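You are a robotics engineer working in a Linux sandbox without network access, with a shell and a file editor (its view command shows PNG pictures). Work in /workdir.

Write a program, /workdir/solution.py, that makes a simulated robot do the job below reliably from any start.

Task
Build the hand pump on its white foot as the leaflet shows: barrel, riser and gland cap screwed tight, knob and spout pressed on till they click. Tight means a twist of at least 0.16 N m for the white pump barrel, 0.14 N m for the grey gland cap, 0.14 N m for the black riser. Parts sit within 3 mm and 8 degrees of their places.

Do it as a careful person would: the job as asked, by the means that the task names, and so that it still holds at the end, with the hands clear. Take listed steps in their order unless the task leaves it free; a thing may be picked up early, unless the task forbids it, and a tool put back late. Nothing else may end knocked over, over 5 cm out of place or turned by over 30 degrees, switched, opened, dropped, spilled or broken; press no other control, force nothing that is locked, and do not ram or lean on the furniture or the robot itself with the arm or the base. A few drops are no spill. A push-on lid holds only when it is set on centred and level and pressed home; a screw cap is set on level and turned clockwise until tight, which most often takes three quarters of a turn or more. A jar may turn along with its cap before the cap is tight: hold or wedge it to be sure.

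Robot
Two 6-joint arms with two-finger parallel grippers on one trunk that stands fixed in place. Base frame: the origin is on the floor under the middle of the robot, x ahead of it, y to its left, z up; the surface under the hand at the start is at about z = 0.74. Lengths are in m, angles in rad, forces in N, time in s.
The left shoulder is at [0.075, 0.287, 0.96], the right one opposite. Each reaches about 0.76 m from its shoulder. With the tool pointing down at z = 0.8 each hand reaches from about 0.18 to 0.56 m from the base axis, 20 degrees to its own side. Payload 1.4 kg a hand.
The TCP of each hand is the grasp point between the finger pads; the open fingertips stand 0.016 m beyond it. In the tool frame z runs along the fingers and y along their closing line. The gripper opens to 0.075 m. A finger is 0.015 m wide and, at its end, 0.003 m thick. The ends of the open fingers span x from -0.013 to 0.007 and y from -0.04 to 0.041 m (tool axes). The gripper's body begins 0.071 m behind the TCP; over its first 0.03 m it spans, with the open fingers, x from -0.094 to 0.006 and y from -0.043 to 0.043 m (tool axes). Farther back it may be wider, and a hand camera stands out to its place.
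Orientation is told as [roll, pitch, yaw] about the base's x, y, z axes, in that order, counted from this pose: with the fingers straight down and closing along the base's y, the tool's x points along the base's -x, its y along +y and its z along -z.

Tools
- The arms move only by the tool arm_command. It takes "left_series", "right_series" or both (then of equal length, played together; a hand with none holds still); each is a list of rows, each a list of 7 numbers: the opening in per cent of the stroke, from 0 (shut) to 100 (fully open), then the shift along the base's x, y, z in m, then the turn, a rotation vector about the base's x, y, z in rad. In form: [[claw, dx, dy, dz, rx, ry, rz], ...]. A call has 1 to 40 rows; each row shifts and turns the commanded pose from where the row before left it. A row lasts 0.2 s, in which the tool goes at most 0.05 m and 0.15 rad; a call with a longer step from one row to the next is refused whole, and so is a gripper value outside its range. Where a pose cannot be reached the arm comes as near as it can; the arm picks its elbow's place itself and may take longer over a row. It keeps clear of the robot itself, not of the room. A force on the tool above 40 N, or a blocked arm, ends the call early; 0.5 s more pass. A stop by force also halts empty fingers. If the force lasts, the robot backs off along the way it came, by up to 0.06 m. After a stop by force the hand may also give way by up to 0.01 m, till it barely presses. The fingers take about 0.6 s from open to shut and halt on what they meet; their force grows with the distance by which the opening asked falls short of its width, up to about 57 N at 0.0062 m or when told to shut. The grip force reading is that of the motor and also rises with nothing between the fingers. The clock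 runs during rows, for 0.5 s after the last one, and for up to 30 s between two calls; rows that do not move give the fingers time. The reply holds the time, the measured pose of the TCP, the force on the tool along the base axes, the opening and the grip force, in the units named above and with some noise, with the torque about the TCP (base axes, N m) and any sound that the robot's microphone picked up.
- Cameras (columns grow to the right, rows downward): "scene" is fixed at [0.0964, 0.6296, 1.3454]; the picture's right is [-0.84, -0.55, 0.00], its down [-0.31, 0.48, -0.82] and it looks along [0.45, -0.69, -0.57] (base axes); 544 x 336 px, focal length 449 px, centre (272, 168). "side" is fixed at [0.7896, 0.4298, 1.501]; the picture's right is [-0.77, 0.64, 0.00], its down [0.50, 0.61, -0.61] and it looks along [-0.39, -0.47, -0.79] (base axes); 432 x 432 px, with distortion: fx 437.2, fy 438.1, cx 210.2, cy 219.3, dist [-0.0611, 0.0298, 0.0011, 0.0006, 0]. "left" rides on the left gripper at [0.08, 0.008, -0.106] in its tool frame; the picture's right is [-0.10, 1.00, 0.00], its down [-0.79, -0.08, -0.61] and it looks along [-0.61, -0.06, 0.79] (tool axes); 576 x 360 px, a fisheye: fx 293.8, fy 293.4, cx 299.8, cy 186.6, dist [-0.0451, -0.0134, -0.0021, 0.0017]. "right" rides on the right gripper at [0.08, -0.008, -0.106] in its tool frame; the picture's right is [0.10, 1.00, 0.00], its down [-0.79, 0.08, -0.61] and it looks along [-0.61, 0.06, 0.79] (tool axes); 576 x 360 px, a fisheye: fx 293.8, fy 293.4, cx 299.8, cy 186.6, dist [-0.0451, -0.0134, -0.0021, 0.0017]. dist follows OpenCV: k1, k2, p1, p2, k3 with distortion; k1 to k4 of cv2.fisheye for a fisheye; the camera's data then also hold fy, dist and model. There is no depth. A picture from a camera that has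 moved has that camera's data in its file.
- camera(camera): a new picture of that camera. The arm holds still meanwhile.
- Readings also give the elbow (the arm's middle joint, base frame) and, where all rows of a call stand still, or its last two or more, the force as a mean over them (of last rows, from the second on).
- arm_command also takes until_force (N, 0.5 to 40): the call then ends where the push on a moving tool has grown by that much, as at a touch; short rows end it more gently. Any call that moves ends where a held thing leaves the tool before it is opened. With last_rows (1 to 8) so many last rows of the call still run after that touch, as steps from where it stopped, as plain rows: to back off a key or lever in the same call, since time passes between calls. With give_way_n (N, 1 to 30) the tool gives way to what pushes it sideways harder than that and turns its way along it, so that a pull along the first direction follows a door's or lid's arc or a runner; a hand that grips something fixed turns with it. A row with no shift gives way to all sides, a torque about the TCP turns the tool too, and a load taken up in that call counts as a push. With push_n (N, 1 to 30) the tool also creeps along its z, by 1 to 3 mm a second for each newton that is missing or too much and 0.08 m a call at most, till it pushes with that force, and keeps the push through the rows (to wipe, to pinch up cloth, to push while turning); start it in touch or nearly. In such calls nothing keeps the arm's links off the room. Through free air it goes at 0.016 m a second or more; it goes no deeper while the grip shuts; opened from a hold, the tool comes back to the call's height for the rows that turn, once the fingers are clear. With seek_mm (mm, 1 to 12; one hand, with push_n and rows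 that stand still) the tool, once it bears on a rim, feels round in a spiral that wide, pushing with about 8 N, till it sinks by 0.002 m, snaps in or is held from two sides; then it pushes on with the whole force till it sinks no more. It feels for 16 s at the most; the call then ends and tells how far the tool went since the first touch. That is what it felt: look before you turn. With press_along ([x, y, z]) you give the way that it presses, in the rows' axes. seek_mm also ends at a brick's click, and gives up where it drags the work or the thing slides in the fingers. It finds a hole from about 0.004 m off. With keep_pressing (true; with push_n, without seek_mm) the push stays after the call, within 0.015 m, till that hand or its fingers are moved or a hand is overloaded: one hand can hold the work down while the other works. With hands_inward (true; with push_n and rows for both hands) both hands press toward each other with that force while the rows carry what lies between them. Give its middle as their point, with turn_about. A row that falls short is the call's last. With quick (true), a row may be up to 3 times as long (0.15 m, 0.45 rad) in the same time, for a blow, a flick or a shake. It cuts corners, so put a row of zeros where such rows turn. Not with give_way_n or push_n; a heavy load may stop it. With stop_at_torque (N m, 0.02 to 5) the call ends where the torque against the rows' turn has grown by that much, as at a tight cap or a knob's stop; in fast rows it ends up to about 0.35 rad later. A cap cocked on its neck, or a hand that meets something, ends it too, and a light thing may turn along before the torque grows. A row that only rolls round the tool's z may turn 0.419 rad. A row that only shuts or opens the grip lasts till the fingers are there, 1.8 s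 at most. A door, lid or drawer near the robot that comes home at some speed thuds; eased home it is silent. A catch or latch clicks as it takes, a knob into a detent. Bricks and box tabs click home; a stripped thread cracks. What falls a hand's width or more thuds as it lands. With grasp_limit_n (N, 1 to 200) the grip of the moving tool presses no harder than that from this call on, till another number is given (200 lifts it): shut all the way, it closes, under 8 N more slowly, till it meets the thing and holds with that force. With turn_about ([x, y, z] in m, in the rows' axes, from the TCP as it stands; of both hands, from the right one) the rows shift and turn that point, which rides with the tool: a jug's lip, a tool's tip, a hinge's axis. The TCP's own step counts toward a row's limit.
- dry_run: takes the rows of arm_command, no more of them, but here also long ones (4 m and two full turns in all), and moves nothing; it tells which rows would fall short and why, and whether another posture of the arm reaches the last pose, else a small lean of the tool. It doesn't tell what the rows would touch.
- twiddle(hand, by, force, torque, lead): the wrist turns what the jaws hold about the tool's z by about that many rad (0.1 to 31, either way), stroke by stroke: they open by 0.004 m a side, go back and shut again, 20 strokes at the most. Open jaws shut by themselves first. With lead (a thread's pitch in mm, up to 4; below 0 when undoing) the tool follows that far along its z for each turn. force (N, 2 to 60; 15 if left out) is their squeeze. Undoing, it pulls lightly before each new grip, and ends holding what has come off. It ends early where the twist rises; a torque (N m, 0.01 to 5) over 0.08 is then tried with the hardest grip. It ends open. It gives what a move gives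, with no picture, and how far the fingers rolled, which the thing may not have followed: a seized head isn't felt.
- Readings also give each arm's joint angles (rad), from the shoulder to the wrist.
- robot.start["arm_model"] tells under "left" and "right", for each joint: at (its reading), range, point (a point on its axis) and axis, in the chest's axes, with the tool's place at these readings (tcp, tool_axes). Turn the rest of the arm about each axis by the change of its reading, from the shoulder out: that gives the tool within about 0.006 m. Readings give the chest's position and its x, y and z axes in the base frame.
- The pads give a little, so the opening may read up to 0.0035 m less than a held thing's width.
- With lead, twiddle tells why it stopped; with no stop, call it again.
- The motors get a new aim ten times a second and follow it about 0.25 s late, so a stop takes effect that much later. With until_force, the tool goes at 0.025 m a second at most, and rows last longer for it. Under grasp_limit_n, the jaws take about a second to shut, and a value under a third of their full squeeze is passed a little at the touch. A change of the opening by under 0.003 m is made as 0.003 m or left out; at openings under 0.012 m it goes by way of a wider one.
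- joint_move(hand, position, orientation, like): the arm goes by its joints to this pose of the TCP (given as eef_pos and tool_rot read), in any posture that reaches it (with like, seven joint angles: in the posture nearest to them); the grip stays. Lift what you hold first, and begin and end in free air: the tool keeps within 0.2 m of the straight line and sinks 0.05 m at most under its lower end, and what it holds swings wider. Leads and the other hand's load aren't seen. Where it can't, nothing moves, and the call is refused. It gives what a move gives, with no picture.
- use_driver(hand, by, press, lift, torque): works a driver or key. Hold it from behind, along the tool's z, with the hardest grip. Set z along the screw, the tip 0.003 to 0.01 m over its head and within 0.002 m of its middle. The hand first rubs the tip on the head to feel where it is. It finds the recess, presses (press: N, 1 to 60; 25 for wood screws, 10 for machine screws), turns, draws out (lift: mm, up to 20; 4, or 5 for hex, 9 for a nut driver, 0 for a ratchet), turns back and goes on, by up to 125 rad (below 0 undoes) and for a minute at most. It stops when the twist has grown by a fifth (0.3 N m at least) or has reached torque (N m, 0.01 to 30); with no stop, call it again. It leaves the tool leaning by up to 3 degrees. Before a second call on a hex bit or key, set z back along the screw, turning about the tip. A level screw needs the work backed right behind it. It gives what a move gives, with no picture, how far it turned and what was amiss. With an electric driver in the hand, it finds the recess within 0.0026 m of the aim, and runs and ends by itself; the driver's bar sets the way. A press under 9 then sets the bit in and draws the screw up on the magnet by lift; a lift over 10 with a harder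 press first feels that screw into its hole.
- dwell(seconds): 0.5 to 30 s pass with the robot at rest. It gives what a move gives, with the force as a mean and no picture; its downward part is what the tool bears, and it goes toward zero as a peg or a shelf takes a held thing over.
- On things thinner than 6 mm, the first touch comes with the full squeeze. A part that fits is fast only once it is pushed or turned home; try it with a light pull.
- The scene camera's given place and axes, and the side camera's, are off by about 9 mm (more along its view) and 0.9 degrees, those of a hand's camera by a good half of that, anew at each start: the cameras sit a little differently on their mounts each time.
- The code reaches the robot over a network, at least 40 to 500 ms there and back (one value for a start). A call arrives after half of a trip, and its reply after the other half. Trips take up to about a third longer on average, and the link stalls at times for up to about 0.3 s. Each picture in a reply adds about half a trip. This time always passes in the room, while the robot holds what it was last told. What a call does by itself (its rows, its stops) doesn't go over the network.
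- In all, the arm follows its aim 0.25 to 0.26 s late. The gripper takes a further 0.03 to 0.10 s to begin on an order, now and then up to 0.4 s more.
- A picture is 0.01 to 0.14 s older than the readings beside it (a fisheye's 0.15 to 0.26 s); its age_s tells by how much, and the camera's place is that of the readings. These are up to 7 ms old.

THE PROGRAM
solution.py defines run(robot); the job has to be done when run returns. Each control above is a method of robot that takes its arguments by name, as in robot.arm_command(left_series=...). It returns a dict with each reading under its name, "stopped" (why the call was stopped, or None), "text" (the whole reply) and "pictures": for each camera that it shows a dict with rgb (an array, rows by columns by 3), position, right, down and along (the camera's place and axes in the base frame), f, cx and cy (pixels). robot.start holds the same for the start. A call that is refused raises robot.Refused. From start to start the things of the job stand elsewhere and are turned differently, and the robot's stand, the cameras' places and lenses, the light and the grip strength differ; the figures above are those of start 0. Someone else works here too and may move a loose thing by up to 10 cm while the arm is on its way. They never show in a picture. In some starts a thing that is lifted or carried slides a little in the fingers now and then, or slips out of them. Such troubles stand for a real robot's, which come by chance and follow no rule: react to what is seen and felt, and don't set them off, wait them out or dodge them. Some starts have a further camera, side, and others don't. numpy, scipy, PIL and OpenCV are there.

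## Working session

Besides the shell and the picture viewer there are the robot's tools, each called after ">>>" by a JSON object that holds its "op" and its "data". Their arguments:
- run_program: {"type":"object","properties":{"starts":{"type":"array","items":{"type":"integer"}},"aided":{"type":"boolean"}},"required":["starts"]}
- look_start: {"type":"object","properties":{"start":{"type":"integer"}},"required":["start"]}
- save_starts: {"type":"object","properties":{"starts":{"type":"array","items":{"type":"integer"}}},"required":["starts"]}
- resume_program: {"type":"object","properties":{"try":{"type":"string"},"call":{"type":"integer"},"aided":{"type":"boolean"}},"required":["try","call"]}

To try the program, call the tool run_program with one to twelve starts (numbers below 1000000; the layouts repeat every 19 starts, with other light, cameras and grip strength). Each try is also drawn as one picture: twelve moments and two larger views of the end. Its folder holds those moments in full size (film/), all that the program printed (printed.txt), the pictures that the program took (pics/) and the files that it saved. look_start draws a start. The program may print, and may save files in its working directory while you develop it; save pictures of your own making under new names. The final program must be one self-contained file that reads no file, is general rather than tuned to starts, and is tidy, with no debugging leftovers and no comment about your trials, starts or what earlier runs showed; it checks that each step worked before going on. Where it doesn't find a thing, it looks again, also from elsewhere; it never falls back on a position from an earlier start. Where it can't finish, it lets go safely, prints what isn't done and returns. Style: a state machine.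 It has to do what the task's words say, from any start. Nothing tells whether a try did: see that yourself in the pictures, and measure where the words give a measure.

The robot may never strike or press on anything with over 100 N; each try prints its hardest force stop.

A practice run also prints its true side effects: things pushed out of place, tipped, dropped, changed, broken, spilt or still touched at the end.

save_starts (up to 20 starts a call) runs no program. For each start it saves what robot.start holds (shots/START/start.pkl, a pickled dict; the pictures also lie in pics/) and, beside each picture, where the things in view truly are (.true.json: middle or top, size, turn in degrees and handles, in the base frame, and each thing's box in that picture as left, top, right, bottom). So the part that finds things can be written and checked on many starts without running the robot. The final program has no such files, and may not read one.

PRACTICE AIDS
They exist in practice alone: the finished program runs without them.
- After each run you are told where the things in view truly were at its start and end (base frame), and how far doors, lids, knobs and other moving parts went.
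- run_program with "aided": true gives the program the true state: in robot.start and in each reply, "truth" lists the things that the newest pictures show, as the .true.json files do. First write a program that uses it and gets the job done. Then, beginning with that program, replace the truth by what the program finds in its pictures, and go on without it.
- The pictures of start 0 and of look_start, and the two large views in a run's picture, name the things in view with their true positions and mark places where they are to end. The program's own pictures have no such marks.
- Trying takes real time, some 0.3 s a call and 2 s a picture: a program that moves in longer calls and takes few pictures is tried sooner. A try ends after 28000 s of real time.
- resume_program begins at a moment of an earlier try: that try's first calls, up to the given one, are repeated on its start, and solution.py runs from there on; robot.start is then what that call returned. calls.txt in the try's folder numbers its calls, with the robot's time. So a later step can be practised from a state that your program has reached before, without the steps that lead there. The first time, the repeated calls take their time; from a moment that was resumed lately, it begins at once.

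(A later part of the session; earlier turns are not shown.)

```bash
cd /workdir && cat src/25_models.py src/27_parts.py src/30_vision.py
```

```text
# ---------------------------------------------------------------------------- the foot and the grippers

class Foot:
    """The foot on its board. The origin is under the board's middle, x runs toward the hose and
    y toward the big boss."""
    middle, bound = np.array([0, 0, 20 * MM]), 118 * MM

    def __init__(self, board=(54.9, 100, 18, 6), plate=(30.7, 48, -48, 29.1), screws=(42.9, 88.1, 20, -8.1, 3.6),
                 big=(39.9, 13, 17, 43.4), small=(-45.2, 3.9, 10.7, 43.6)):
        self.board, self.plate, self.screws = (np.array(x) * MM for x in (board, plate, screws))
        self.levels = self.board[2], self.plate[3]
        self.bosses = [Body(Lathe([(bore, plate[3]), (outer, plate[3]), (outer, top), (bore, top)], (2, 3)),
                            frame(place=(0, y * MM, 0))) for y, bore, outer, top in (big, small)]
        slab = box((-board[0], board[0]), (-board[1], board[1]), (0, board[2]))
        oval = np.vstack([circle(16) * plate[0] + [0, y, z] for y in plate[1:3] for z in (board[2], plate[3])])
        self.lumps = [*slab.lumps, oval * MM] + [apply(boss.pose, boss.shape.lumps[0]) for boss in self.bosses]

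    def distance(self, points):
        x, y, z = np.moveaxis(points, -1, 0)
        half_x, half_y, board_top, _ = self.board
        radius, front, back, plate_top = self.plate
        board = np.maximum(np.maximum(abs(x) - half_x, abs(y) - half_y), z - board_top)
        plate = np.maximum(np.hypot(x, y - np.clip(y, back, front)) - radius, z - plate_top)
        return np.min([board, plate] + [boss.distance(points) for boss in self.bosses], axis=0)

    def edges(self, eye, spacing):
        half_x, half_y, board_top, corner = self.board
        radius, front, back, plate_top = self.plate
        wide = 1.8 * spacing
        pieces = []
        for s in (1, -1):
            for z in (0, board_top):
                pieces += [line_edge((s * half_x, corner - half_y, z), (s * half_x, half_y - corner, z), wide),
                           line_edge((corner - half_x, s * half_y, z), (half_x - corner, s * half_y, z), wide)]
            for z in (board_top, plate_top):
                pieces += [line_edge((s * radius, back, z), (s * radius, front, z), wide),
                           ring_edge((0, front if s > 0 else back, z), radius, wide,
                                     np.pi * (s < 0), np.pi * (1 + (s < 0)))]
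            x, y, plate_x, plate_y, head = self.screws
            for centre in ((s * x, y, board_top), (s * x, -y, board_top), (s * plate_x, plate_y, plate_top)):
                pieces.append(ring_edge(centre, head, spacing))
        for boss in self.bosses:
            points, tangents = boss.shape.edges(eye - boss.pose[:3, 3], spacing)
            upper = points[:, 2] > plate_top + MM
            pieces.append((apply(boss.pose, points[upper]), tangents[upper]))
        return join_edges(pieces)


# One finger in mm, in the tool's frame, with y counted from the finger's inner face.
TIP_BACK, TIP_FRONT, TIP_OUTER = (-6.6, -0.3, 16.4), (6.3, -0.2, 16.2), (7.2, 1.8, 15.5)
KNEE, HEEL, ROOT = (7.8, 6.4, -12.4), (-64.6, 2.6, -49.7), (8.1, 20.5, -47.0)
FINGER = (Convex([TIP_BACK, TIP_FRONT, TIP_OUTER, KNEE, (-6.6, 1.8, 15.5), (7.5, 0.8, -12.4),
                  (-32, 0.8, -12.4), (-32, 5, -12.4)]),
          Convex([KNEE, HEEL, ROOT, (7.5, 0.8, -12.4), (-32, 0.8, -12.4), (-32, 5, -12.4), (8, 3, -47),
                  (-64.6, 18, -49.7)]),
          Convex([(x, y, z) for x, z in ((-58, -40), (-96, -51), (-96, -66), (8, -66), (8, -47)) for y in (3, 23)]))
PALM = box((-96, 8), (-44, 44), (-90, -62))
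MOTOR = box((-78, -10), (-34, 34), (-200, -90))
CAMERA_CASE = Convex([(x, y, z) for x, z in ((91, -97), (69, -114), (107, -119), (86, -135)) for y in (-22, 22)])
CAMERA_BAR = box((-10, 75), (-16, 16), (-128, -116))
GRIPPER_BODY = (PALM, MOTOR, CAMERA_CASE, CAMERA_BAR)


def finger_poses(width):
    return [frame(np.diag([1, s, 1]), (0, s * width / 2, 0)) for s in (1, -1)]


def gripper_skin():
    """Points on the shut gripper, the way each moves as it opens, and how much each stands for."""
    pieces = []
    for side in (1, -1):
        for piece, spacing, girth in zip(FINGER, (6.5 * MM, 17 * MM, 27 * MM), (0, 3 * MM, 6 * MM)):
            pieces += [(*point * [1, side, 1], side / 2, girth) for point in piece.surface(spacing)]
    for piece in GRIPPER_BODY:
        pieces += [(*point, 0, 8 * MM) for point in piece.surface(30 * MM)]
    pieces = np.array(pieces)
    return pieces[:, :3], pieces[:, 3:4] * [0, 1, 0], pieces[:, 4]


def gripper_points(tools, widths):
    return apply(tools, SKIN + SKIN_OPENS * np.asarray(widths)[..., None, None])


def gripper_bodies(tool, width):
    return ([Body(piece, tool @ pose) for pose in finger_poses(width) for piece in FINGER]
            + [Body(piece, tool) for piece in GRIPPER_BODY])


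class FingerOutline:
    """The edges of both open fingers that their own camera sees."""
    middle, bound = np.zeros(3), 0.0

    def __init__(self, width):
        pieces = []
        for a, b, first, last in ((TIP_BACK, HEEL, 0.04, 0.6), (TIP_OUTER, KNEE, 0.08, 0.9), (KNEE, ROOT, 0.08, 0.9),
                                  (TIP_FRONT, TIP_BACK, 0.25, 0.85), (TIP_FRONT, TIP_OUTER, 0, 1)):
            a, b = np.array(a) * MM, np.array(b) * MM
            points, tangents = line_edge(a + first * (b - a), a + last * (b - a), 2.2 * MM)
            pieces += [(apply(pose, points), tangents @ pose[:3, :3]) for pose in finger_poses(width)]
        self.points, self.tangents = join_edges(pieces)

    def distance(self, points):
        return np.ones(points.shape[:-1])

    def edges(self, eye, spacing):
        return self.points, self.tangents


FOOT = Foot()
SKIN, SKIN_OPENS, SKIN_GIRTH = gripper_skin()
LINK_GIRTH = 42 * MM
# ---------------------------------------------------------------------------- the parts

@dataclass(eq=False)
class Part:
    """A part of the pump. Its frame has the origin under its middle and z up, as it is built in.

    colours  the colour classes that it shows
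    bands    where the fingers may take it: (lowest, highest, radius) in mm
    seat     where its origin ends, in mm in the foot's frame
    entry    how far above the seat it is clear of what it goes on or in, in mm
    rims     the heights above the seat at which it may catch on the way down, in mm
    perch    how far above the seat it comes to rest before it is fastened, in mm
    joint    "loose", "screw" or "click"
    """
    name: str
    shape: object
    colours: tuple
    bands: tuple
    seat: tuple
    entry: float
    rims: tuple
    perch: float = 0.0
    joint: str = "loose"
    rests: list = field(init=False)

    def __post_init__(self):
        self.bands, self.seat, self.entry, self.rims, self.perch = (
            np.array(x) * MM for x in (self.bands, self.seat, self.entry, self.rims, self.perch))
        self.skin, self.skin_normals = self.shape.skin(2.5 * MM)
        self.round = isinstance(self.shape, Lathe)
        self.rests = []
        for turn in self.shape.resting_turns():
            middle, lowest = turn @ self.shape.middle, (self.shape.skin(MM)[0] @ turn[2]).min()
            self.rests.append(frame(turn, (-middle[0], -middle[1], TABLE_Z - lowest)))


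def valve(radius, bevel):
    return Lathe([(0, 0), (1.8, 0), (3.15, 1.35), (3.15, 13), (radius, 13), (radius, 22.9 - bevel),
                  (radius - bevel, 22.9), (0, 22.9)], (4,))


BIG_BOSS, SMALL_BOSS = 39.9, -45.2
STRAINER = Part("green strainer",
                Lathe([(3.85, 0), (11.4, 0), (12.7, 1.3), (12.7, 14), (14.9, 14), (14.9, 21.8),
                       (3.85, 21.8)], (4, 5, 6)),
                ("green",), [(14, 22, 15)], (0, BIG_BOSS, 30), 14, [13.4])
INLET_VALVE = Part("red inlet valve", valve(12.4, 1.75), ("red",), [(13, 21.5, 12.5)], (0, BIG_BOSS, 38.5), 13, [13.3])
OUTLET_VALVE = Part("yellow outlet valve", valve(8, 2.2), ("yellow",), [(13, 21, 8)], (0, SMALL_BOSS, 30.6), 13, [13])
BARREL = Part("white barrel",
              Lathe([(19.3, 0), (24.4, 0), (25.1, 0.7), (25.1, 15.2), (22, 18.9), (22, 72), (21.4, 73), (21.4, 84),
                     (20.8, 84.7), (17.7, 84.7), (17.7, 1.6)], (0, 9, 10)),
              ("white",), [(22, 72, 22)], (0, BIG_BOSS, 30.5), 31, [12.9], 7.6, "screw")
RISER = Part("black riser",
             Lathe([(13, 0), (15.9, 0), (16.9, 1), (16.9, 27.2), (13, 34.5), (13, 51.3), (12.2, 52.1), (7, 52.1),
                    (7, 30), (13, 26)], (7,)),
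             ("black",), [(2, 27, 17), (39, 51, 13)], (0, SMALL_BOSS, 30.2), 24, [13.3], 7.5, "screw")
PLUNGER = Part("plunger",
               Lathe([(0, 0), (16.3, 0), (17, 0.7), (17, 13.2), (16.3, 13.9), (4.85, 13.9), (4.85, 83.7), (4.3, 84.2),
                      (0, 84.2)], (5,)),
               ("black", "metal"), [(18, 83, 5)], (0, BIG_BOSS, 70.8), 45, [44.4])
CAP = Part("grey gland cap",
           Lathe([(22, 0), (27, 0), (27, 16.1), (25, 18.1), (5.8, 18.1), (5.8, 13), (22, 13)], (0, 4)),
           ("grey",), [(1, 16, 27)], (0, BIG_BOSS, 103.3), 50, [39, 12], 7.5, "screw")
KNOB = Part("blue knob",
            Lathe([(5, 0), (9.7, 0), (9.7, 9), (17.3, 11.8), (17.85, 12.7), (17.85, 21), (14.6, 25.6), (0, 25.6),
                   (0, 14), (5, 14)], (0,)),
            ("blue",), [(12.5, 21, 18)], (0, BIG_BOSS, 142.3), 13, [12.7], 1.5, "click")
SPOUT = Part("spout",
             Spout(Lathe([(0, 0), (5, 0), (5.7, 0.7), (5.7, 16), (9.4, 16), (9.4, 27.6), (5.7, 27.6), (5.7, 65),
                          (0, 65)], (4, 5)), 5.7, 22.3, 175, 4.3),
             ("metal",), [(37, 65, 6)], (0, SMALL_BOSS, 66.3), 16, [16], 1.5, "click")
PARTS = (STRAINER, INLET_VALVE, OUTLET_VALVE, BARREL, RISER, PLUNGER, CAP, KNOB, SPOUT)
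# Whose top makes each of a part's rims; None stands for the foot.
HOSTS = {**{part: [None] for part in PARTS}, PLUNGER: [BARREL], CAP: [PLUNGER, BARREL], KNOB: [PLUNGER], SPOUT: [RISER]}
# ---------------------------------------------------------------------------- pictures

def sample(image, pixels, method=cv2.INTER_LINEAR):
    return cv2.remap(image, pixels[..., 0].astype(np.float32), pixels[..., 1].astype(np.float32),
                     method, borderMode=cv2.BORDER_REPLICATE)


class View:
    """A picture with its lens, the pose of its camera, and its colour gradients. Blockers are
    bodies that were in the way only at that moment."""

    def __init__(self, picture):
        self.rgb = np.asarray(picture["rgb"], np.uint8)
        self.focal = np.array([picture["f"], picture.get("fy", picture["f"])])
        self.centre = np.array([picture["cx"], picture["cy"]])
        self.fisheye = picture.get("model") == "fisheye"
        self.lens = list(picture.get("dist", [0] * 5))
        u, _, v = np.linalg.svd(np.array([picture[k] for k in ("right", "down", "along")]).T)
        self.pose = frame(u @ v, picture["position"])
        image = self.rgb.astype(np.float32)
        image *= 110 / max(np.percentile(image[:150].mean(axis=2), 60), 30)
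        grey = image.mean(axis=2, keepdims=True)
        image = cv2.GaussianBlur(grey + 1.5 * (image - grey), (0, 0), 0.6)
        self.slope_x = cv2.Sobel(image, -1, 1, 0, scale=1 / 8)
        self.slope_y = cv2.Sobel(image, -1, 0, 1, scale=1 / 8)
        rows, cols = np.indices(image.shape[:2])
        self.usable = np.pad(np.ones(np.subtract(rows.shape, 6), bool), 3)
        if self.fisheye:
            self.usable &= np.hypot(cols - self.centre[0], rows - self.centre[1]) < 0.97 * self.focal[0]
        self.doubt = np.diag(np.repeat([MM, 0.25 * DEG], 3) ** 2)
        self.blockers, self.classes, self.sighted = [], {}, False
        self.strokes = None

    @property
    def eye(self):
        return self.pose[:3, 3]

    def doubt_at(self, point):
        """The covariance that the doubt about the camera's pose gives to a thing at this point."""
        lever = np.eye(6)
        lever[:3, 3:] = np.cross(point - self.eye, np.eye(3))
        return lever @ self.doubt @ lever.T

    def project(self, points):
        local = (points - self.eye) @ self.pose[:3, :3]
        off_axis = np.hypot(local[..., 0], local[..., 1]) + 1e-12
        k = self.lens
        if self.fisheye:
            angle = np.minimum(np.arctan2(off_axis, local[..., 2]), 1.4)
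            a2 = angle * angle
            radius = angle * (1 + a2 * (k[0] + a2 * (k[1] + a2 * (k[2] + a2 * k[3]))))
        else:
            radius = np.minimum(off_axis / np.maximum(local[..., 2], 1e-6), 1.2)
            radius = radius * (1 + radius ** 2 * (k[0] + radius ** 2 * k[1]))
        return local[..., :2] * (radius / off_axis)[..., None] * self.focal + self.centre

    def index(self, pixels):
        """The row and column at which to look up these pixels."""
        height, width = self.usable.shape
        return (np.clip(pixels[..., 1] + 0.5, 0, height - 1).astype(int),
                np.clip(pixels[..., 0] + 0.5, 0, width - 1).astype(int))

    def shows(self, points, blockers=()):
        """Which points lie in the picture with none of the blockers in front."""
        shown = self.usable[self.index(self.project(points))]
        for body in [*blockers, *self.blockers]:
            if shown.any():
                shown[shown] = ~body.hides(points[shown], self.eye, 0.5 * MM)
        return shown

    def silhouette(self, bodies, grow):
        """The pixels that the bodies cover, and those up to so many pixels away."""
        mask = np.zeros(self.usable.shape, np.uint8)
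        for body in bodies:
            for lump in body.shape.lumps:
                placed = apply(body.pose, lump)
                placed = placed[unit(placed - self.eye) @ self.pose[:3, 2] > 0.2]
                if len(placed):
                    cv2.fillConvexPoly(mask, cv2.convexHull(np.rint(self.project(placed)).astype(np.int32)), 1)
        return cv2.dilate(mask, np.ones((2 * grow + 1,) * 2, np.uint8)) > 0

    def outline(self, body, blockers=(), pixels_apart=3.0):
        """The edges of a body that show in this picture, in the body's frame."""
        eye = apply(inverse(body.pose), self.eye)
        points, tangents = body.shape.edges(eye, pixels_apart * norm(eye - body.shape.middle) / self.focal[0])
        placed = apply(body.pose, points)
        shown = self.shows(placed, blockers)
        shown[shown] = ~body.hides(placed[shown], self.eye, -0.3 * MM)
        return points[shown], tangents[shown]

    def normals(self, points, tangents):
        pixels = self.project(points)
        along = unit(1e4 * (self.project(points + 1e-4 * tangents) - pixels))
        return pixels, along[..., ::-1] * [1, -1]

    def find_edges(self, pixels, normals, reach):
        """Along each normal: the offsets at which the picture has an edge, and how clear each is."""
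        offsets = np.arange(-reach - 0.5, reach + 0.6, 0.5)
        grid = pixels[:, None] + offsets[:, None] * normals[:, None]
        gx, gy = (sample(slope, grid, cv2.INTER_CUBIC) for slope in (self.slope_x, self.slope_y))
        nx, ny = normals[:, None, None, 0], normals[:, None, None, 1]
        across, along = norm(gx * nx + gy * ny), norm(gx * ny - gy * nx)
        a, b, c = across[:, :-2], across[:, 1:-1], across[:, 2:]
        peak = (b > a) & (b >= c)
        offsets = offsets[1:-1] + 0.25 * peak * (a - c) / np.minimum(a - 2 * b + c, -1e-6)
        clear = (peak * np.maximum(b - 1.5 * along[:, 1:-1], 0)) ** 2
        return offsets, clear / (clear + 36) * (0.3 + 0.7 * b / (across.max(axis=1, keepdims=True) + 1e-6))

    def edge_strength(self, pixels, normals):
        """A quick, blurred measure of whether the picture has such edges, for wide searches."""
        if self.strokes is None:
            layers = []
            for nx, ny, _ in circle(8, 0, np.pi):
                clear = np.maximum(norm(self.slope_x * nx + self.slope_y * ny)
                                   - 1.5 * norm(self.slope_x * ny - self.slope_y * nx), 0)
                layers.append(cv2.GaussianBlur((clear / (clear + 8)).astype(np.float32), (0, 0), 1.3))
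            self.strokes = np.array(layers, np.float16) * self.usable
        layer = np.floor(np.arctan2(normals[..., 1], normals[..., 0]) / np.pi * 8).astype(int) % 8
        return self.strokes[(layer, *self.index(pixels))].astype(np.float32)


@dataclass
class Fit:
    """A fitted pose. Support is the share of the outline that the pictures bear out, count the
    length of that outline in samples, and information the weight that they give to each nudge."""
    pose: np.ndarray
    support: float = 0.0
    count: int = 0
    information: np.ndarray = None


def spread(shift, turn, axes=np.eye(3)):
    """The information matrix of a pose that may be off by so much along and about the axes."""
    matrix = np.zeros((6, 6))
    matrix[:3, :3] = axes / np.square(shift) @ axes.T
    matrix[3:, 3:] = axes / np.square(turn) @ axes.T
    return matrix


def fit_pose(shape, views, pose, prior, reaches=(5, 3, 2, 2), blockers=(), expected=None, pivot=None):
    """Moves a shape till its outline lies on the edges in the views.

    The prior tells how firmly it is held to the expected pose, for turns about the pivot; the
    reaches tell how many pixels to search in each round."""
    expected = pose if expected is None else expected
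    lever = frame(place=shape.middle if pivot is None else apply(inverse(expected), pivot))
    result = Fit(pose)
    for reach in reaches:
        found = []
        for view in views:
            points, tangents = view.outline(Body(shape, pose), blockers)
            if len(points):
                pixels, normals = view.normals(apply(pose, points), tangents @ pose[:3, :3].T)
                found.append((view, points, pixels, normals, *view.find_edges(pixels, normals, reach)))
        if sum(len(item[1]) for item in found) < 8:
            return Fit(pose)
        for _ in range(3):
            rows, misses, weights = [], [], []
            for view, points, pixels, normals, offsets, clarity in found:
                placed = apply(pose, points)
                seen = view.project(placed + 1e-5 * np.eye(4, 3)[:, None])
                slope = 1e5 * np.sum((seen[:3] - seen[3]) * normals, axis=2).T
                miss = offsets - np.sum((seen[3] - pixels) * normals, axis=1)[:, None]
                belief = clarity * np.exp(-0.5 * (2.5 * miss / reach) ** 2)
                total = belief.sum(axis=1)
                rows.append(np.hstack([slope, np.cross(placed - (pose @ lever)[:3, 3], slope)]))
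                misses.append(np.sum(belief * miss, axis=1) / (total + 1e-9))
                weights.append(total / (total + 0.15))
            rows, misses, weights = (np.concatenate(x) for x in (rows, misses, weights))
            weighted = rows.T * weights / (reach / 2) ** 2
            step = np.linalg.solve(weighted @ rows + prior,
                                   weighted @ misses - prior @ difference(pose @ lever, expected @ lever))
            pose = nudged(pose @ lever, step) @ inverse(lever)
        result = Fit(pose, weights.mean(), len(weights), weighted @ rows)
    return result


def outline_scores(shape, views, pose, others, blockers=()):
    """How well the outline at the pose would match the views if moved to each of the other poses."""
    total, count = np.zeros(len(others)), 0
    for view in views:
        points, tangents = view.outline(Body(shape, pose), blockers, pixels_apart=4.0)
        if len(points):
            _, normals = view.normals(apply(pose, points), tangents @ pose[:3, :3].T)
            total += view.edge_strength(view.project(apply(others, points)), normals).sum(axis=1)
            count += len(points)
    return total / max(count, 1)
```

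```bash
cd /workdir && cat src/40_arm.py src/45_motion.py src/50_foot.py
```

```text
# ---------------------------------------------------------------------------- the arms' build

JOINT_LOW = np.array([-2.583, -1.536, 0.035, -1.536, 0.035, -2.059])
JOINT_HIGH = np.array([3.019, 2.059, 3.054, 1.536, 3.107, 2.059])
UPPER_ARM, FOREARM, WRIST_LINK = 0.264, np.hypot(0.245, 0.06), 0.074
FOREARM_CRANK = np.arctan2(0.06, 0.245)
WRIST_TO_TCP = np.array([0.044, 0.0, 0.1663])
WRIST_TO_TOOL = rot_y(np.pi / 2)
STIFFNESS = np.array([80, 80, 80, 10, 10, 10])


def arm_base(hand):
    return np.array([0.06, 0.3 * SIDE[hand], 0.96])


def arm_chain(hand, q):
    """For joint angles q: the tool's pose, and a point and the axis of each joint."""
    side = SIDE[hand]
    swing = rot_z(-side * q[..., 0])
    out, across = swing[..., 0], swing[..., 1]
    pitches = q[..., 1], q[..., 1] + q[..., 2] - FOREARM_CRANK, q[..., 1] + q[..., 2] + q[..., 3]
    points = [arm_base(hand) + 0 * out, arm_base(hand) + 0.02 * out]
    for length, pitch in zip((UPPER_ARM, FOREARM, WRIST_LINK), pitches):
        points.append(points[-1] + length * (np.sin(pitch)[..., None] * out + np.cos(pitch)[..., None] * UP))
    wrist = swing @ rot_y(pitches[2] - np.pi / 2) @ rot_z(side * (q[..., 4] - np.pi / 2))
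    turn = wrist @ rot_x(-side * q[..., 5]) @ WRIST_TO_TOOL
    axes = [0 * out - side * UP, across, across, across, side * wrist[..., 2], -side * wrist[..., 0]]
    return (frame(turn, points[-1] + turn @ WRIST_TO_TCP),
            np.stack(points + points[-1:], axis=-2), np.stack(axes, axis=-2))


def solve_joints(hand, tool):
    """The joint angles for tool poses, and how far they stay from the joints' limits and from a
    stretched elbow; that margin is below zero where a pose is out of reach."""
    side = SIDE[hand]
    wrist = tool[..., :3, 3] - tool[..., :3, :3] @ WRIST_TO_TCP - arm_base(hand)
    swing = np.arctan2(wrist[..., 1], wrist[..., 0])
    turn = rot_z(-swing) @ tool[..., :3, :3] @ WRIST_TO_TOOL.T
    yaw = np.arcsin(np.clip(turn[..., 1, 0], -1, 1))
    pitch = np.pi + wrap(np.arctan2(-turn[..., 2, 0], turn[..., 0, 0]) - np.pi / 2)
    roll = np.arctan2(-turn[..., 1, 2], turn[..., 1, 1])
    out = np.hypot(wrist[..., 0], wrist[..., 1]) - 0.02 - WRIST_LINK * np.sin(pitch)
    high = wrist[..., 2] - WRIST_LINK * np.cos(pitch)
    cosine = (out ** 2 + high ** 2 - UPPER_ARM ** 2 - FOREARM ** 2) / (2 * UPPER_ARM * FOREARM)
    bend = np.arccos(np.clip(cosine, -1, 1))
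    lean = np.arctan2(out, high) - np.arctan2(FOREARM * np.sin(bend), UPPER_ARM + FOREARM * np.cos(bend))
    q = np.stack([-side * swing, lean, bend + FOREARM_CRANK, pitch - lean - bend - FOREARM_CRANK,
                  np.pi / 2 + side * yaw, -side * roll], axis=-1)
    margin = np.minimum(q - JOINT_LOW, JOINT_HIGH - q).min(axis=-1)
    return q, np.minimum(margin, 1.5 * (0.985 - cosine))


def jacobian(hand, q):
    tool, points, axes = arm_chain(hand, q)
    return np.hstack([np.cross(axes, tool[:3, 3] - points), axes]).T


def gravity_torques(hand, q):
    tool, points, axes = arm_chain(hand, q)
    masses = ((1.5, (points[..., 1, :] + points[..., 2, :]) / 2, 2),
              (1.0, (points[..., 2, :] + points[..., 3, :]) / 2, 3),
              (0.45, points[..., 3, :], 3), (0.4, points[..., 4, :], 4),
              (0.7, tool[..., :3, :] @ [-0.044, 0, -0.1, 1], 6))
    torques = np.zeros(np.shape(q))
    for mass, centre, bearers in masses:
        moments = np.cross(centre[..., None, :] - points, -9.81 * mass * UP)
        torques[..., :bearers] += np.sum(moments * axes, axis=-1)[..., :bearers]
    return torques


def trunk_room(hand, q):
    """How far the gripper stays from the robot's own stand and from the post of its arm."""
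    x, y, z = np.moveaxis(gripper_points(arm_chain(hand, q)[0], 0.075)[..., ::3, :], -1, 0)
    stand = np.maximum(x - 0.176, z - 0.864)
    post = np.maximum(np.hypot(x - 0.05, abs(y) - 0.3) - 0.072, z - 1.0)
    return np.minimum(stand, post).min(axis=-1)
# ---------------------------------------------------------------------------- moving the arms

class ArmModel:
    """Where the tool truly is for given readings, learned from sights of the foot.

    Its values come in sixes: the pose of the arm's base, the joints' zeros, their give under
    gravity, their backlash, and the seat of the gripper."""
    USUAL = np.concatenate([np.zeros(6), [0, -0.015, 0, 0.03, 0, 0], [0, 0.0015, 0.0015, 0.012, 0.012, 0],
                            [0.001, 0, -0.001, -0.001, 0, 0], np.zeros(6)])
    SPREAD = np.concatenate([[0.03, 0.03, 0.004, 0.003, 0.003, 0.08], [0.005, 0.03, 0.03, 0.04, 0.04, 0.06],
                             [1e-5, 0.001, 0.001, 0.008, 0.008, 1e-5], np.full(6, 0.0025),
                             np.full(3, 0.0015), np.full(3, 0.008)])
    SCATTER = np.diag(np.repeat([0.6 * MM, 0.2 * DEG], 3) ** 2)

    def __init__(self, hand):
        self.hand = hand
        self.values, self.doubt = self.USUAL.copy(), np.diag(self.SPREAD ** 2)
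        self.mount = frame()
        self.sights = []

    def terms(self, q, trailing, values):
        offsets = (values[..., 6:12] + values[..., 12:18] * gravity_torques(self.hand, q)
                   + values[..., 18:24] * trailing)
        return twist(values[..., :6]), offsets, twist(values[..., 24:])

    def tool(self, q, trailing=0.0, values=None):
        base, offsets, seat = self.terms(q, trailing, self.values if values is None else values)
        return base @ arm_chain(self.hand, q + offsets)[0] @ seat

    def joints(self, tool, trailing=0.0):
        """The readings at which the tool is truly at these poses, and their margins."""
        base, _, seat = self.terms(np.zeros(6), 0.0, self.values)
        q, margin = solve_joints(self.hand, inverse(base) @ tool @ inverse(seat))
        if q.size < 3000:
            q = q - self.terms(q - self.values[6:12], trailing, self.values)[1]
        else:
            q = q - self.values[6:12] - self.values[12:18] * [0, 6.5, 5.2, 0.4, 0, 0]
        bend = q[..., 2] - FOREARM_CRANK
        limits = np.minimum(q - JOINT_LOW, JOINT_HIGH - q).min(axis=-1)
        return q, np.minimum(np.minimum(limits, 1.5 * (0.985 - np.cos(np.maximum(bend, 0)))), margin + 0.04)

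    def camera(self, q, trailing):
        """The camera's poses, and how they change with each value."""
        poses = self.tool(q, trailing, self.values + 1e-5 * np.eye(31, 30, -1)[:, None]) @ self.mount
        return poses[0], 1e5 * difference(poses[1:], poses[0]).transpose(1, 2, 0)

    def expect(self, q, trailing):
        """The camera's pose at these readings and its covariance."""
        poses, slopes = self.camera(q[None], trailing[None])
        return poses[0], slopes[0] @ self.doubt @ slopes[0].T + self.SCATTER

    def learn(self, q, trailing, camera, covariance):
        self.sights.append((q, trailing, camera, np.linalg.inv(covariance + self.SCATTER)))
        q, trailing, seen, weights = (np.array(x) for x in zip(*self.sights))
        for first_round in (True, False, False):
            poses, slopes = self.camera(q, trailing)
            miss = difference(seen, poses)
            trust = 1 / (1 + np.einsum("ni,nij,nj->n", miss, weights, miss) / 20)
            if first_round:
                trust[-1] = 1
            weighted = slopes.transpose(0, 2, 1) @ weights * trust[:, None, None]
            self.doubt = np.linalg.inv((weighted @ slopes).sum(axis=0) + np.diag(self.SPREAD ** -2))
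            self.values += self.doubt @ (np.einsum("nij,nj->i", weighted, miss)
                                         - (self.values - self.USUAL) / self.SPREAD ** 2)


class Lag:
    """Friction makes each joint trail its aim, the more so under load. This Kalman filter learns by
    how much. Its values: each joint's friction, how that grows under gravity, the offset of the
    commanded pose, the weight and the two moments that make the hand sag, and the weight it holds."""
    USUAL = np.array([7.5, 8, 10.5, 13.5, 12, 13, 0, 1.7, 1.3, 6, 4, 0, 0, 0, 0, 0, 0, 0, 300, 0, 0, 0]) / 1000
    SPREAD = np.array([2, 2, 2, 2, 2, 2, 0, 0.4, 0.3, 2, 1, 0, 1, 1, 1, 3, 3, 3, 400, 30, 30, 0]) / 1000
    SCATTER = np.diag(np.array([0.0013, 0.003, 0.004, 0.004, 0.0025, 0.0025]) ** 2)
    DRIFT = np.diag(np.concatenate([np.zeros(12), np.repeat([0.1 * MM, 0.0004], 3), np.zeros(4)]) ** 2)

    def __init__(self, hand):
        self.hand, self.values, self.doubt = hand, self.USUAL.copy(), np.diag(self.SPREAD ** 2)

    def terms(self, q, ways):
        slopes, axes = jacobian(self.hand, q), arm_chain(self.hand, q)[0][:3, :3]
        offsets = np.linalg.solve(slopes.T @ slopes + 1e-4 * np.eye(6), slopes.T)
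        weights = np.array([[*UP, 0, 0, 0], [0, 0, 0, *np.cross(axes[:, 0], UP)], [0, 0, 0, *np.cross(axes[:, 2], UP)],
                            [*UP, 0, 0, 0]])
        return np.hstack([np.diag(ways), np.diag(ways * abs(gravity_torques(self.hand, q))),
                          offsets[:, :3], offsets[:, 3:] @ axes, (weights @ slopes / STIFFNESS).T])

    def load(self, weight):
        """Sets the weight in the hand, as far as it is known."""
        self.doubt[-1] = self.doubt[:, -1] = 0
        self.values[-1], self.doubt[-1, -1] = weight, weight ** 2

    def lead(self, q, ways):
        """How far the aim has to be ahead for the joints to move in these ways at q."""
        return self.terms(q, ways) @ self.values

    def learn(self, q, ways, lead):
        self.doubt = self.doubt + self.DRIFT
        terms = self.terms(q, ways)
        miss, expected = lead - terms @ self.values, terms @ self.doubt @ terms.T + self.SCATTER
        surprise = max(1.0, miss @ np.linalg.solve(expected, miss) / 15)
        gain = self.doubt @ terms.T @ np.linalg.inv(expected + (surprise ** 2 - 1) * self.SCATTER)
        self.values = self.values + gain @ miss
        self.doubt = self.doubt - gain @ terms @ self.doubt


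class Arm:
    """One arm with its gripper and camera. Its joints are springs, so it presses by aiming past."""
    STROKE = 0.075
    RUN_UP = np.array([0.009, 0.014, 0.016, 0.02, 0.02, 0.02])
    GRAIN = np.repeat([0.1 * MM, 0.01 * DEG], 3)  # the robot rounds its rows to this

    def __init__(self, robot, hand):
        self.robot, self.hand, self.model, self.lag = robot, hand, ArmModel(hand), Lag(hand)
        self.ways = np.ones(6)
        self.opening, self.clicked = self.STROKE, False
        self.read(robot.start)
        self.aim, self.command = self.q, self.reading

    def read(self, reply):
        self.reply = reply
        roll, pitch, yaw = reply[f"{self.hand}_tool_rot"]
        self.reading = frame(rot_z(yaw) @ rot_y(pitch) @ rot_x(roll) @ TOOL_DOWN, reply[f"{self.hand}_eef_pos"])
        self.q = solve_joints(self.hand, self.reading)[0]
        self.width = reply[f"{self.hand}_gripper_width"]
        self.clicked |= any(sound in reply["text"].partition("heard")[2] for sound in ("snap", "click"))

    @property
    def trailing(self):
        return np.tanh((self.q - self.aim) / 0.003)

    @property
    def tool(self):
        return self.model.tool(self.q, self.trailing)

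    def bodies(self):
        return gripper_bodies(self.tool, self.width)

    def parking(self):
        """The joint angles at which the arm waits, high up and off to its side."""
        return self.model.joints(tilted_tool((0.32, 0.37 * SIDE[self.hand], 1.03), 0, 12 * DEG))[0]

    def detours(self, q):
        """These joint angles, and others near them with the hand swung up, raised or drawn back."""
        tool, swing = self.model.tool(q), np.outer([0.1, 0.22, 0.35, 0.5, 0.7], [0, -1, 0, 0.7, 0, 0])
        moved, margins = self.model.joints(shifted(tool, np.array([0.06 * UP, 0.14 * UP, -0.06 * tool[:3, 2]])))
        return [q, *np.clip(q + swing, JOINT_LOW + 0.05, JOINT_HIGH - 0.05), *moved[margins > 0.05]]

    def links(self, q):
        """Points along the wrist and the forearm."""
        points = arm_chain(self.hand, q)[1]
        shares = np.array([[0, 0, 1], [0, 1, 0], [0.25, 0.75, 0], [0.5, 0.5, 0], [0.75, 0.25, 0], [1, 0, 0]])
        return apply(twist(self.model.values[:6]), shares @ points[..., 2:5, :])

    def send(self, aims=(), opening=None, hold=2, **options):
        """Plays one row to each of the aims, or more where they lie far apart, then rows that
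        stand still. Returns whether all of them ran."""
        if opening is not None:
            self.opening = min(opening, self.STROKE)
        path = [self.aim]
        for aim in aims:
            count = int(abs(aim - path[-1]).max() / 0.14) + 1
            while True:
                piece = np.linspace(path[-1], aim, count + 1)
                poses = arm_chain(self.hand, piece)[0]
                steps = difference(poses[1:], poses[:-1])
                if norm(steps[:, :3]).max() < 0.04 and norm(steps[:, 3:]).max() < 0.13:
                    break
                count += 1
            path += list(piece[1:])
        rows = []
        for pose in arm_chain(self.hand, np.array(path[1:] + path[-1:] * hold))[0]:
            step = np.rint(difference(pose, self.command) / self.GRAIN) * self.GRAIN
            self.command = nudged(self.command, step)
            rows.append([100 * self.opening / self.STROKE, *step.tolist()])
        for first in range(0, len(rows), 40):
            self.read(self.robot.arm_command(**{f"{self.hand}_series": rows[first:first + 40]}, **options))
            if self.reply["stopped"] or "out of reach" in self.reply["text"]:
                self.anchor()
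                return False
        self.aim = path[-1]
        return True

    def anchor(self):
        """Makes the pose that the arm has the commanded one, as a stop leaves that in doubt."""
        self.aim, self.command = self.q, self.reading
        position, orientation, like = (list(self.reply[f"{self.hand}_{name}"])
                                       for name in ("eef_pos", "tool_rot", "joint angles"))
        self.read(self.robot.joint_move(hand=self.hand, position=position, orientation=orientation, like=like))

    def follow(self, path, wrench=None, free=True, **options):
        """Takes the joints along a path, aiming ahead by their lag and by what it takes to bear on
        the work with a wrench: a force and a torque about the TCP. A joint turns round only for a
        move that counts. Moves through free air teach the lag."""
        aims, furthest = [], self.q
        for q in path:
            self.ways = np.where((q - furthest) * self.ways < -0.002, -self.ways, self.ways)
            furthest = np.where((q - furthest) * self.ways > 0, q, furthest)
            push = 0 if wrench is None else wrench @ jacobian(self.hand, q) / STIFFNESS
            aims.append(np.clip(q + push + self.lag.lead(q, self.ways), JOINT_LOW + 0.004, JOINT_HIGH - 0.004))
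        done = self.send(aims, **options)
        if done and free and wrench is None:
            self.lag.learn(self.q, self.ways, self.aim - self.q)
        return done

    def run(self, path, **options):
        """A quick move through these joint angles, eased at its end."""
        last = path[-1] - (path[-2] if len(path) > 1 else self.q)
        ease = min(1.0, 0.1 / (abs(last).max() + 1e-9))
        return self.follow([*path[:-1], *(path[-1] - last * ease * share for share in (0.8, 0.35, 0.1, 0))], **options)

    def glide(self, tools, **options):
        """A slow move with a row to each of the true tool poses."""
        path, margins = self.model.joints(np.array(tools), -self.ways)
        if margins.min() < min(0.025, self.model.joints(self.tool)[1] - 0.01):
            raise Trouble("the arm doesn't reach there")
        return self.follow(path, **options)

    def straight(self, tool, start=None, step=4 * MM, **options):
        """A slow, straight move. Returns by how much the TCP misses its end."""
        start = self.tool if start is None else start
        way = difference(tool, start)
        count = int(max(norm(way[:3]), 0.1 * norm(way[3:])) / step) + 1
        self.glide(nudged(start, way * np.linspace(0, 1, count + 1)[1:, None]), **options)
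        return norm(self.tool[:3, 3] - tool[:3, 3])

    def settle(self, tool, onward, point=(0, 0, 0), tolerance=0.8 * MM, tries=4):
        """Brings a point of the tool to its place with a short run-up of all joints, again and again
        while friction leaves it off to a side. Returns the pose that it took to get there."""
        point, goal = np.array(point), tool
        for attempt in range(tries):
            end, back = self.model.joints(np.array([goal, shifted(goal, -16 * MM * onward)]), -self.ways)[0]
            way = np.copysign(np.maximum(abs(end - back), self.RUN_UP), end - back)
            onset = np.copysign(0.0025, way)
            self.follow([end - way] * 3 + [end - share * (way - onset) for share in (1, 0.66, 0.33, 0)])
            miss = apply(self.tool, point) - apply(tool, point)
            if norm(miss - onward * (miss @ onward)) < tolerance * (1 + 0.25 * attempt) or attempt == tries - 1:
                return goal
            goal = shifted(goal, -0.4 * miss)

    def push(self, tools, point, force, **options):
        """Goes through these poses while it bears down on a point with a force."""
        down = -force * UP
        wrench = np.concatenate([down, np.cross(point - tools[-1][:3, 3], down)])
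        return self.glide(tools, wrench=wrench, **options)

    def twist_about(self, point):
        """The torque that the work puts on the hand about the vertical through a point."""
        force, torque = (np.array(self.reply[f"{self.hand}_{name}"]) for name in ("force", "torque"))
        return (torque + np.cross(self.tool[:3, 3] - point, force))[2]

    def grip(self, force):
        self.send(opening=0.0, grasp_limit_n=force)

    def open(self, width):
        self.send(opening=width)

    def picture(self):
        return View(self.robot.camera(camera=self.hand)["pictures"][self.hand])

    def find_mount(self):
        """Learns how the camera sits, from the outline of the open fingers in a few pictures."""
        views = [self.picture() for _ in range(2)]
        given = inverse(self.reading) @ views[0].pose
        for view in views:
            view.pose = given
        fits = [fit_pose(FingerOutline(self.width), views, frame(place=given[:3, 2] * depth), spread(5 * MM, 0.3 * DEG),
                         (20, 14, 8, 5, 3, 2, 2), expected=frame(), pivot=given[:3, 3])
                for depth in (-8 * MM, 0, 8 * MM)]
        self.model.mount = inverse(max(fits, key=lambda fit: fit.support).pose) @ given

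    def correction(self, view):
        """What takes the places in a view, just taken, to those that the arm has to go to."""
        return self.tool @ self.model.mount @ inverse(view.pose)

    def view(self):
        """A picture placed by the arm's model, with the gripper masked out."""
        view = self.picture()
        view.pose, view.doubt = self.model.expect(self.q, self.trailing)
        view.usable &= ~view.silhouette(self.bodies()[:2 * len(FINGER)], 2)
        view.usable[298:, 88:512] = False
        return view
# ---------------------------------------------------------------------------- finding the foot

def ramp(value, low, high):
    return np.clip((value - low) / (high - low), 0, 1)


def log_colours(view):
    return np.log(cv2.GaussianBlur(view.rgb.astype(np.float32), (0, 0), 0.7) + 4)


def guess_foot(view):
    """Rough poses of the foot: where the picture, laid out flat, has a white oval on a wooden board."""
    cell = 4 * MM
    x, y = np.meshgrid(np.arange(0.1, 0.95, cell), np.arange(-0.6, 0.6, cell), indexing="ij")
    pixels = view.project(np.stack([x, y, 0 * x + TABLE_Z + 22 * MM], axis=-1))
    seen = (view.usable[view.index(pixels)] & (norm(np.stack([x, y], -1) - view.eye[:2]) < 0.5)).astype(np.float32)
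    red, green, blue = np.moveaxis(log_colours(view)[view.index(pixels)], -1, 0)
    light = green - np.percentile(green[seen > 0], 30)
    wood = ramp(red - blue, 0.2, 0.38) * ramp(light, -0.3, 0)
    white = ramp(light, 0.15, 0.4) * (1 - wood)
    u, v = np.mgrid[-34:35, -34:35] * cell
    found = []
    for yaw in np.arange(-90, 90, 10) * DEG:
        across, along = u * np.cos(yaw) + v * np.sin(yaw), v * np.cos(yaw) - u * np.sin(yaw)
        oval = np.hypot(across, along - np.clip(along, -48 * MM, 48 * MM))
        rim = np.maximum(abs(across) - 55 * MM, abs(along) - 100 * MM)
        score = np.ones_like(seen)
        for area, feature in ((oval < 27 * MM, white), ((oval > 36 * MM) & (rim < -2 * MM), wood),
                              ((rim > 8 * MM) & (rim < 24 * MM), 1 - np.maximum(wood, white))):
            kernel = (area / area.sum()).astype(np.float32)
            score *= (cv2.filter2D((feature * seen).astype(np.float32), -1, kernel)
                      / np.maximum(cv2.filter2D(seen, -1, kernel), 0.8))
        best = np.unravel_index(score.argmax(), score.shape)
        found.append((score[best], yaw, x[best], y[best]))
    score, yaw, x, y = max(found)
    return [frame(rot_z(yaw + flip), (x, y, TABLE_Z)) for flip in (0, np.pi)] if score > 0.25 else []


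def hose_blueness(view, foot):
    pixels = view.project(apply(foot, line((34 * MM, 40 * MM, 28 * MM), (52 * MM, 40 * MM, 28 * MM), 6)))
    window = pixels[:, None] + np.mgrid[-3:4, -3:4].reshape(2, -1).T
    red, _, blue = np.moveaxis(log_colours(view)[view.index(window)], -1, 0)
    return ramp((blue - red).max(axis=1), 0.3, 0.8).mean()


def search_foot(view):
    """The foot's pose by this picture alone, or None where it doesn't show well."""
    fits = [fit_pose(FOOT, [view], pose, spread(0.03, 5 * DEG), (10, 8, 6, 4, 3, 2, 2)) for pose in guess_foot(view)]
    if fits:
        merits = [fit.support + 0.1 * hose_blueness(view, fit.pose) for fit in fits]
        best = fits[int(np.argmax(merits))]
        if best.support > 0.6 and best.count > 100 and abs(merits[0] - merits[1]) > 0.03:
            return best.pose
    return None


def sight_foot(arm, view, foot, blockers):
    """Teaches the arm's model from the foot in a picture, and places the picture by it.
    Returns whether the foot was seen well enough."""
    away = norm(foot[:3, 3] - view.eye)
    if view.shows(apply(foot, circle(12) * [0.04, 0.08, 0] + FOOT.middle)).sum() < 3 or away > 0.55:
        return False
    doubt = np.sqrt(np.trace(view.doubt_at(foot[:3, 3])[:3, :3])) / away * view.focal[0]
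    start = foot
    if not arm.model.sights:
        start = search_foot(view)
        if start is None:
            return False
    elif doubt > 3:
        turns = np.arange(-1, 1.01, 1 / min(doubt, 16)) * min(2.2 * doubt, 40) / view.focal[0]
        rolls = (0, -0.025, 0.025) if doubt > 8 else (0,)
        turns = rot(np.array([(a, b, c) for a in turns for b in turns for c in rolls]) @ view.pose[:3, :3].T)
        others = frame(turns, view.eye - turns @ view.eye) @ foot
        start = others[outline_scores(FOOT, [view], foot, others, blockers).argmax()]
    reaches = (7, 5, 3, 2, 2) if doubt > 3 else (4, 3, 2, 2)
    fit = fit_pose(FOOT, [view], start, np.linalg.inv(9 * view.doubt), reaches, blockers, foot, view.eye)
    if fit.support < 0.55 or fit.count < 50:
        return False
    seen = foot @ inverse(fit.pose) @ view.pose
    noise = 4 * np.linalg.inv(fit.information + spread(0.05, 10 * DEG))
    arm.model.learn(arm.q, arm.trailing, seen, noise)
    camera, covariance = arm.model.expect(arm.q, arm.trailing)
    gain = covariance @ np.linalg.inv(covariance + noise)
    view.pose = nudged(camera, gain @ difference(seen, camera))
    view.doubt = gain @ noise + ArmModel.SCATTER
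    return True
```

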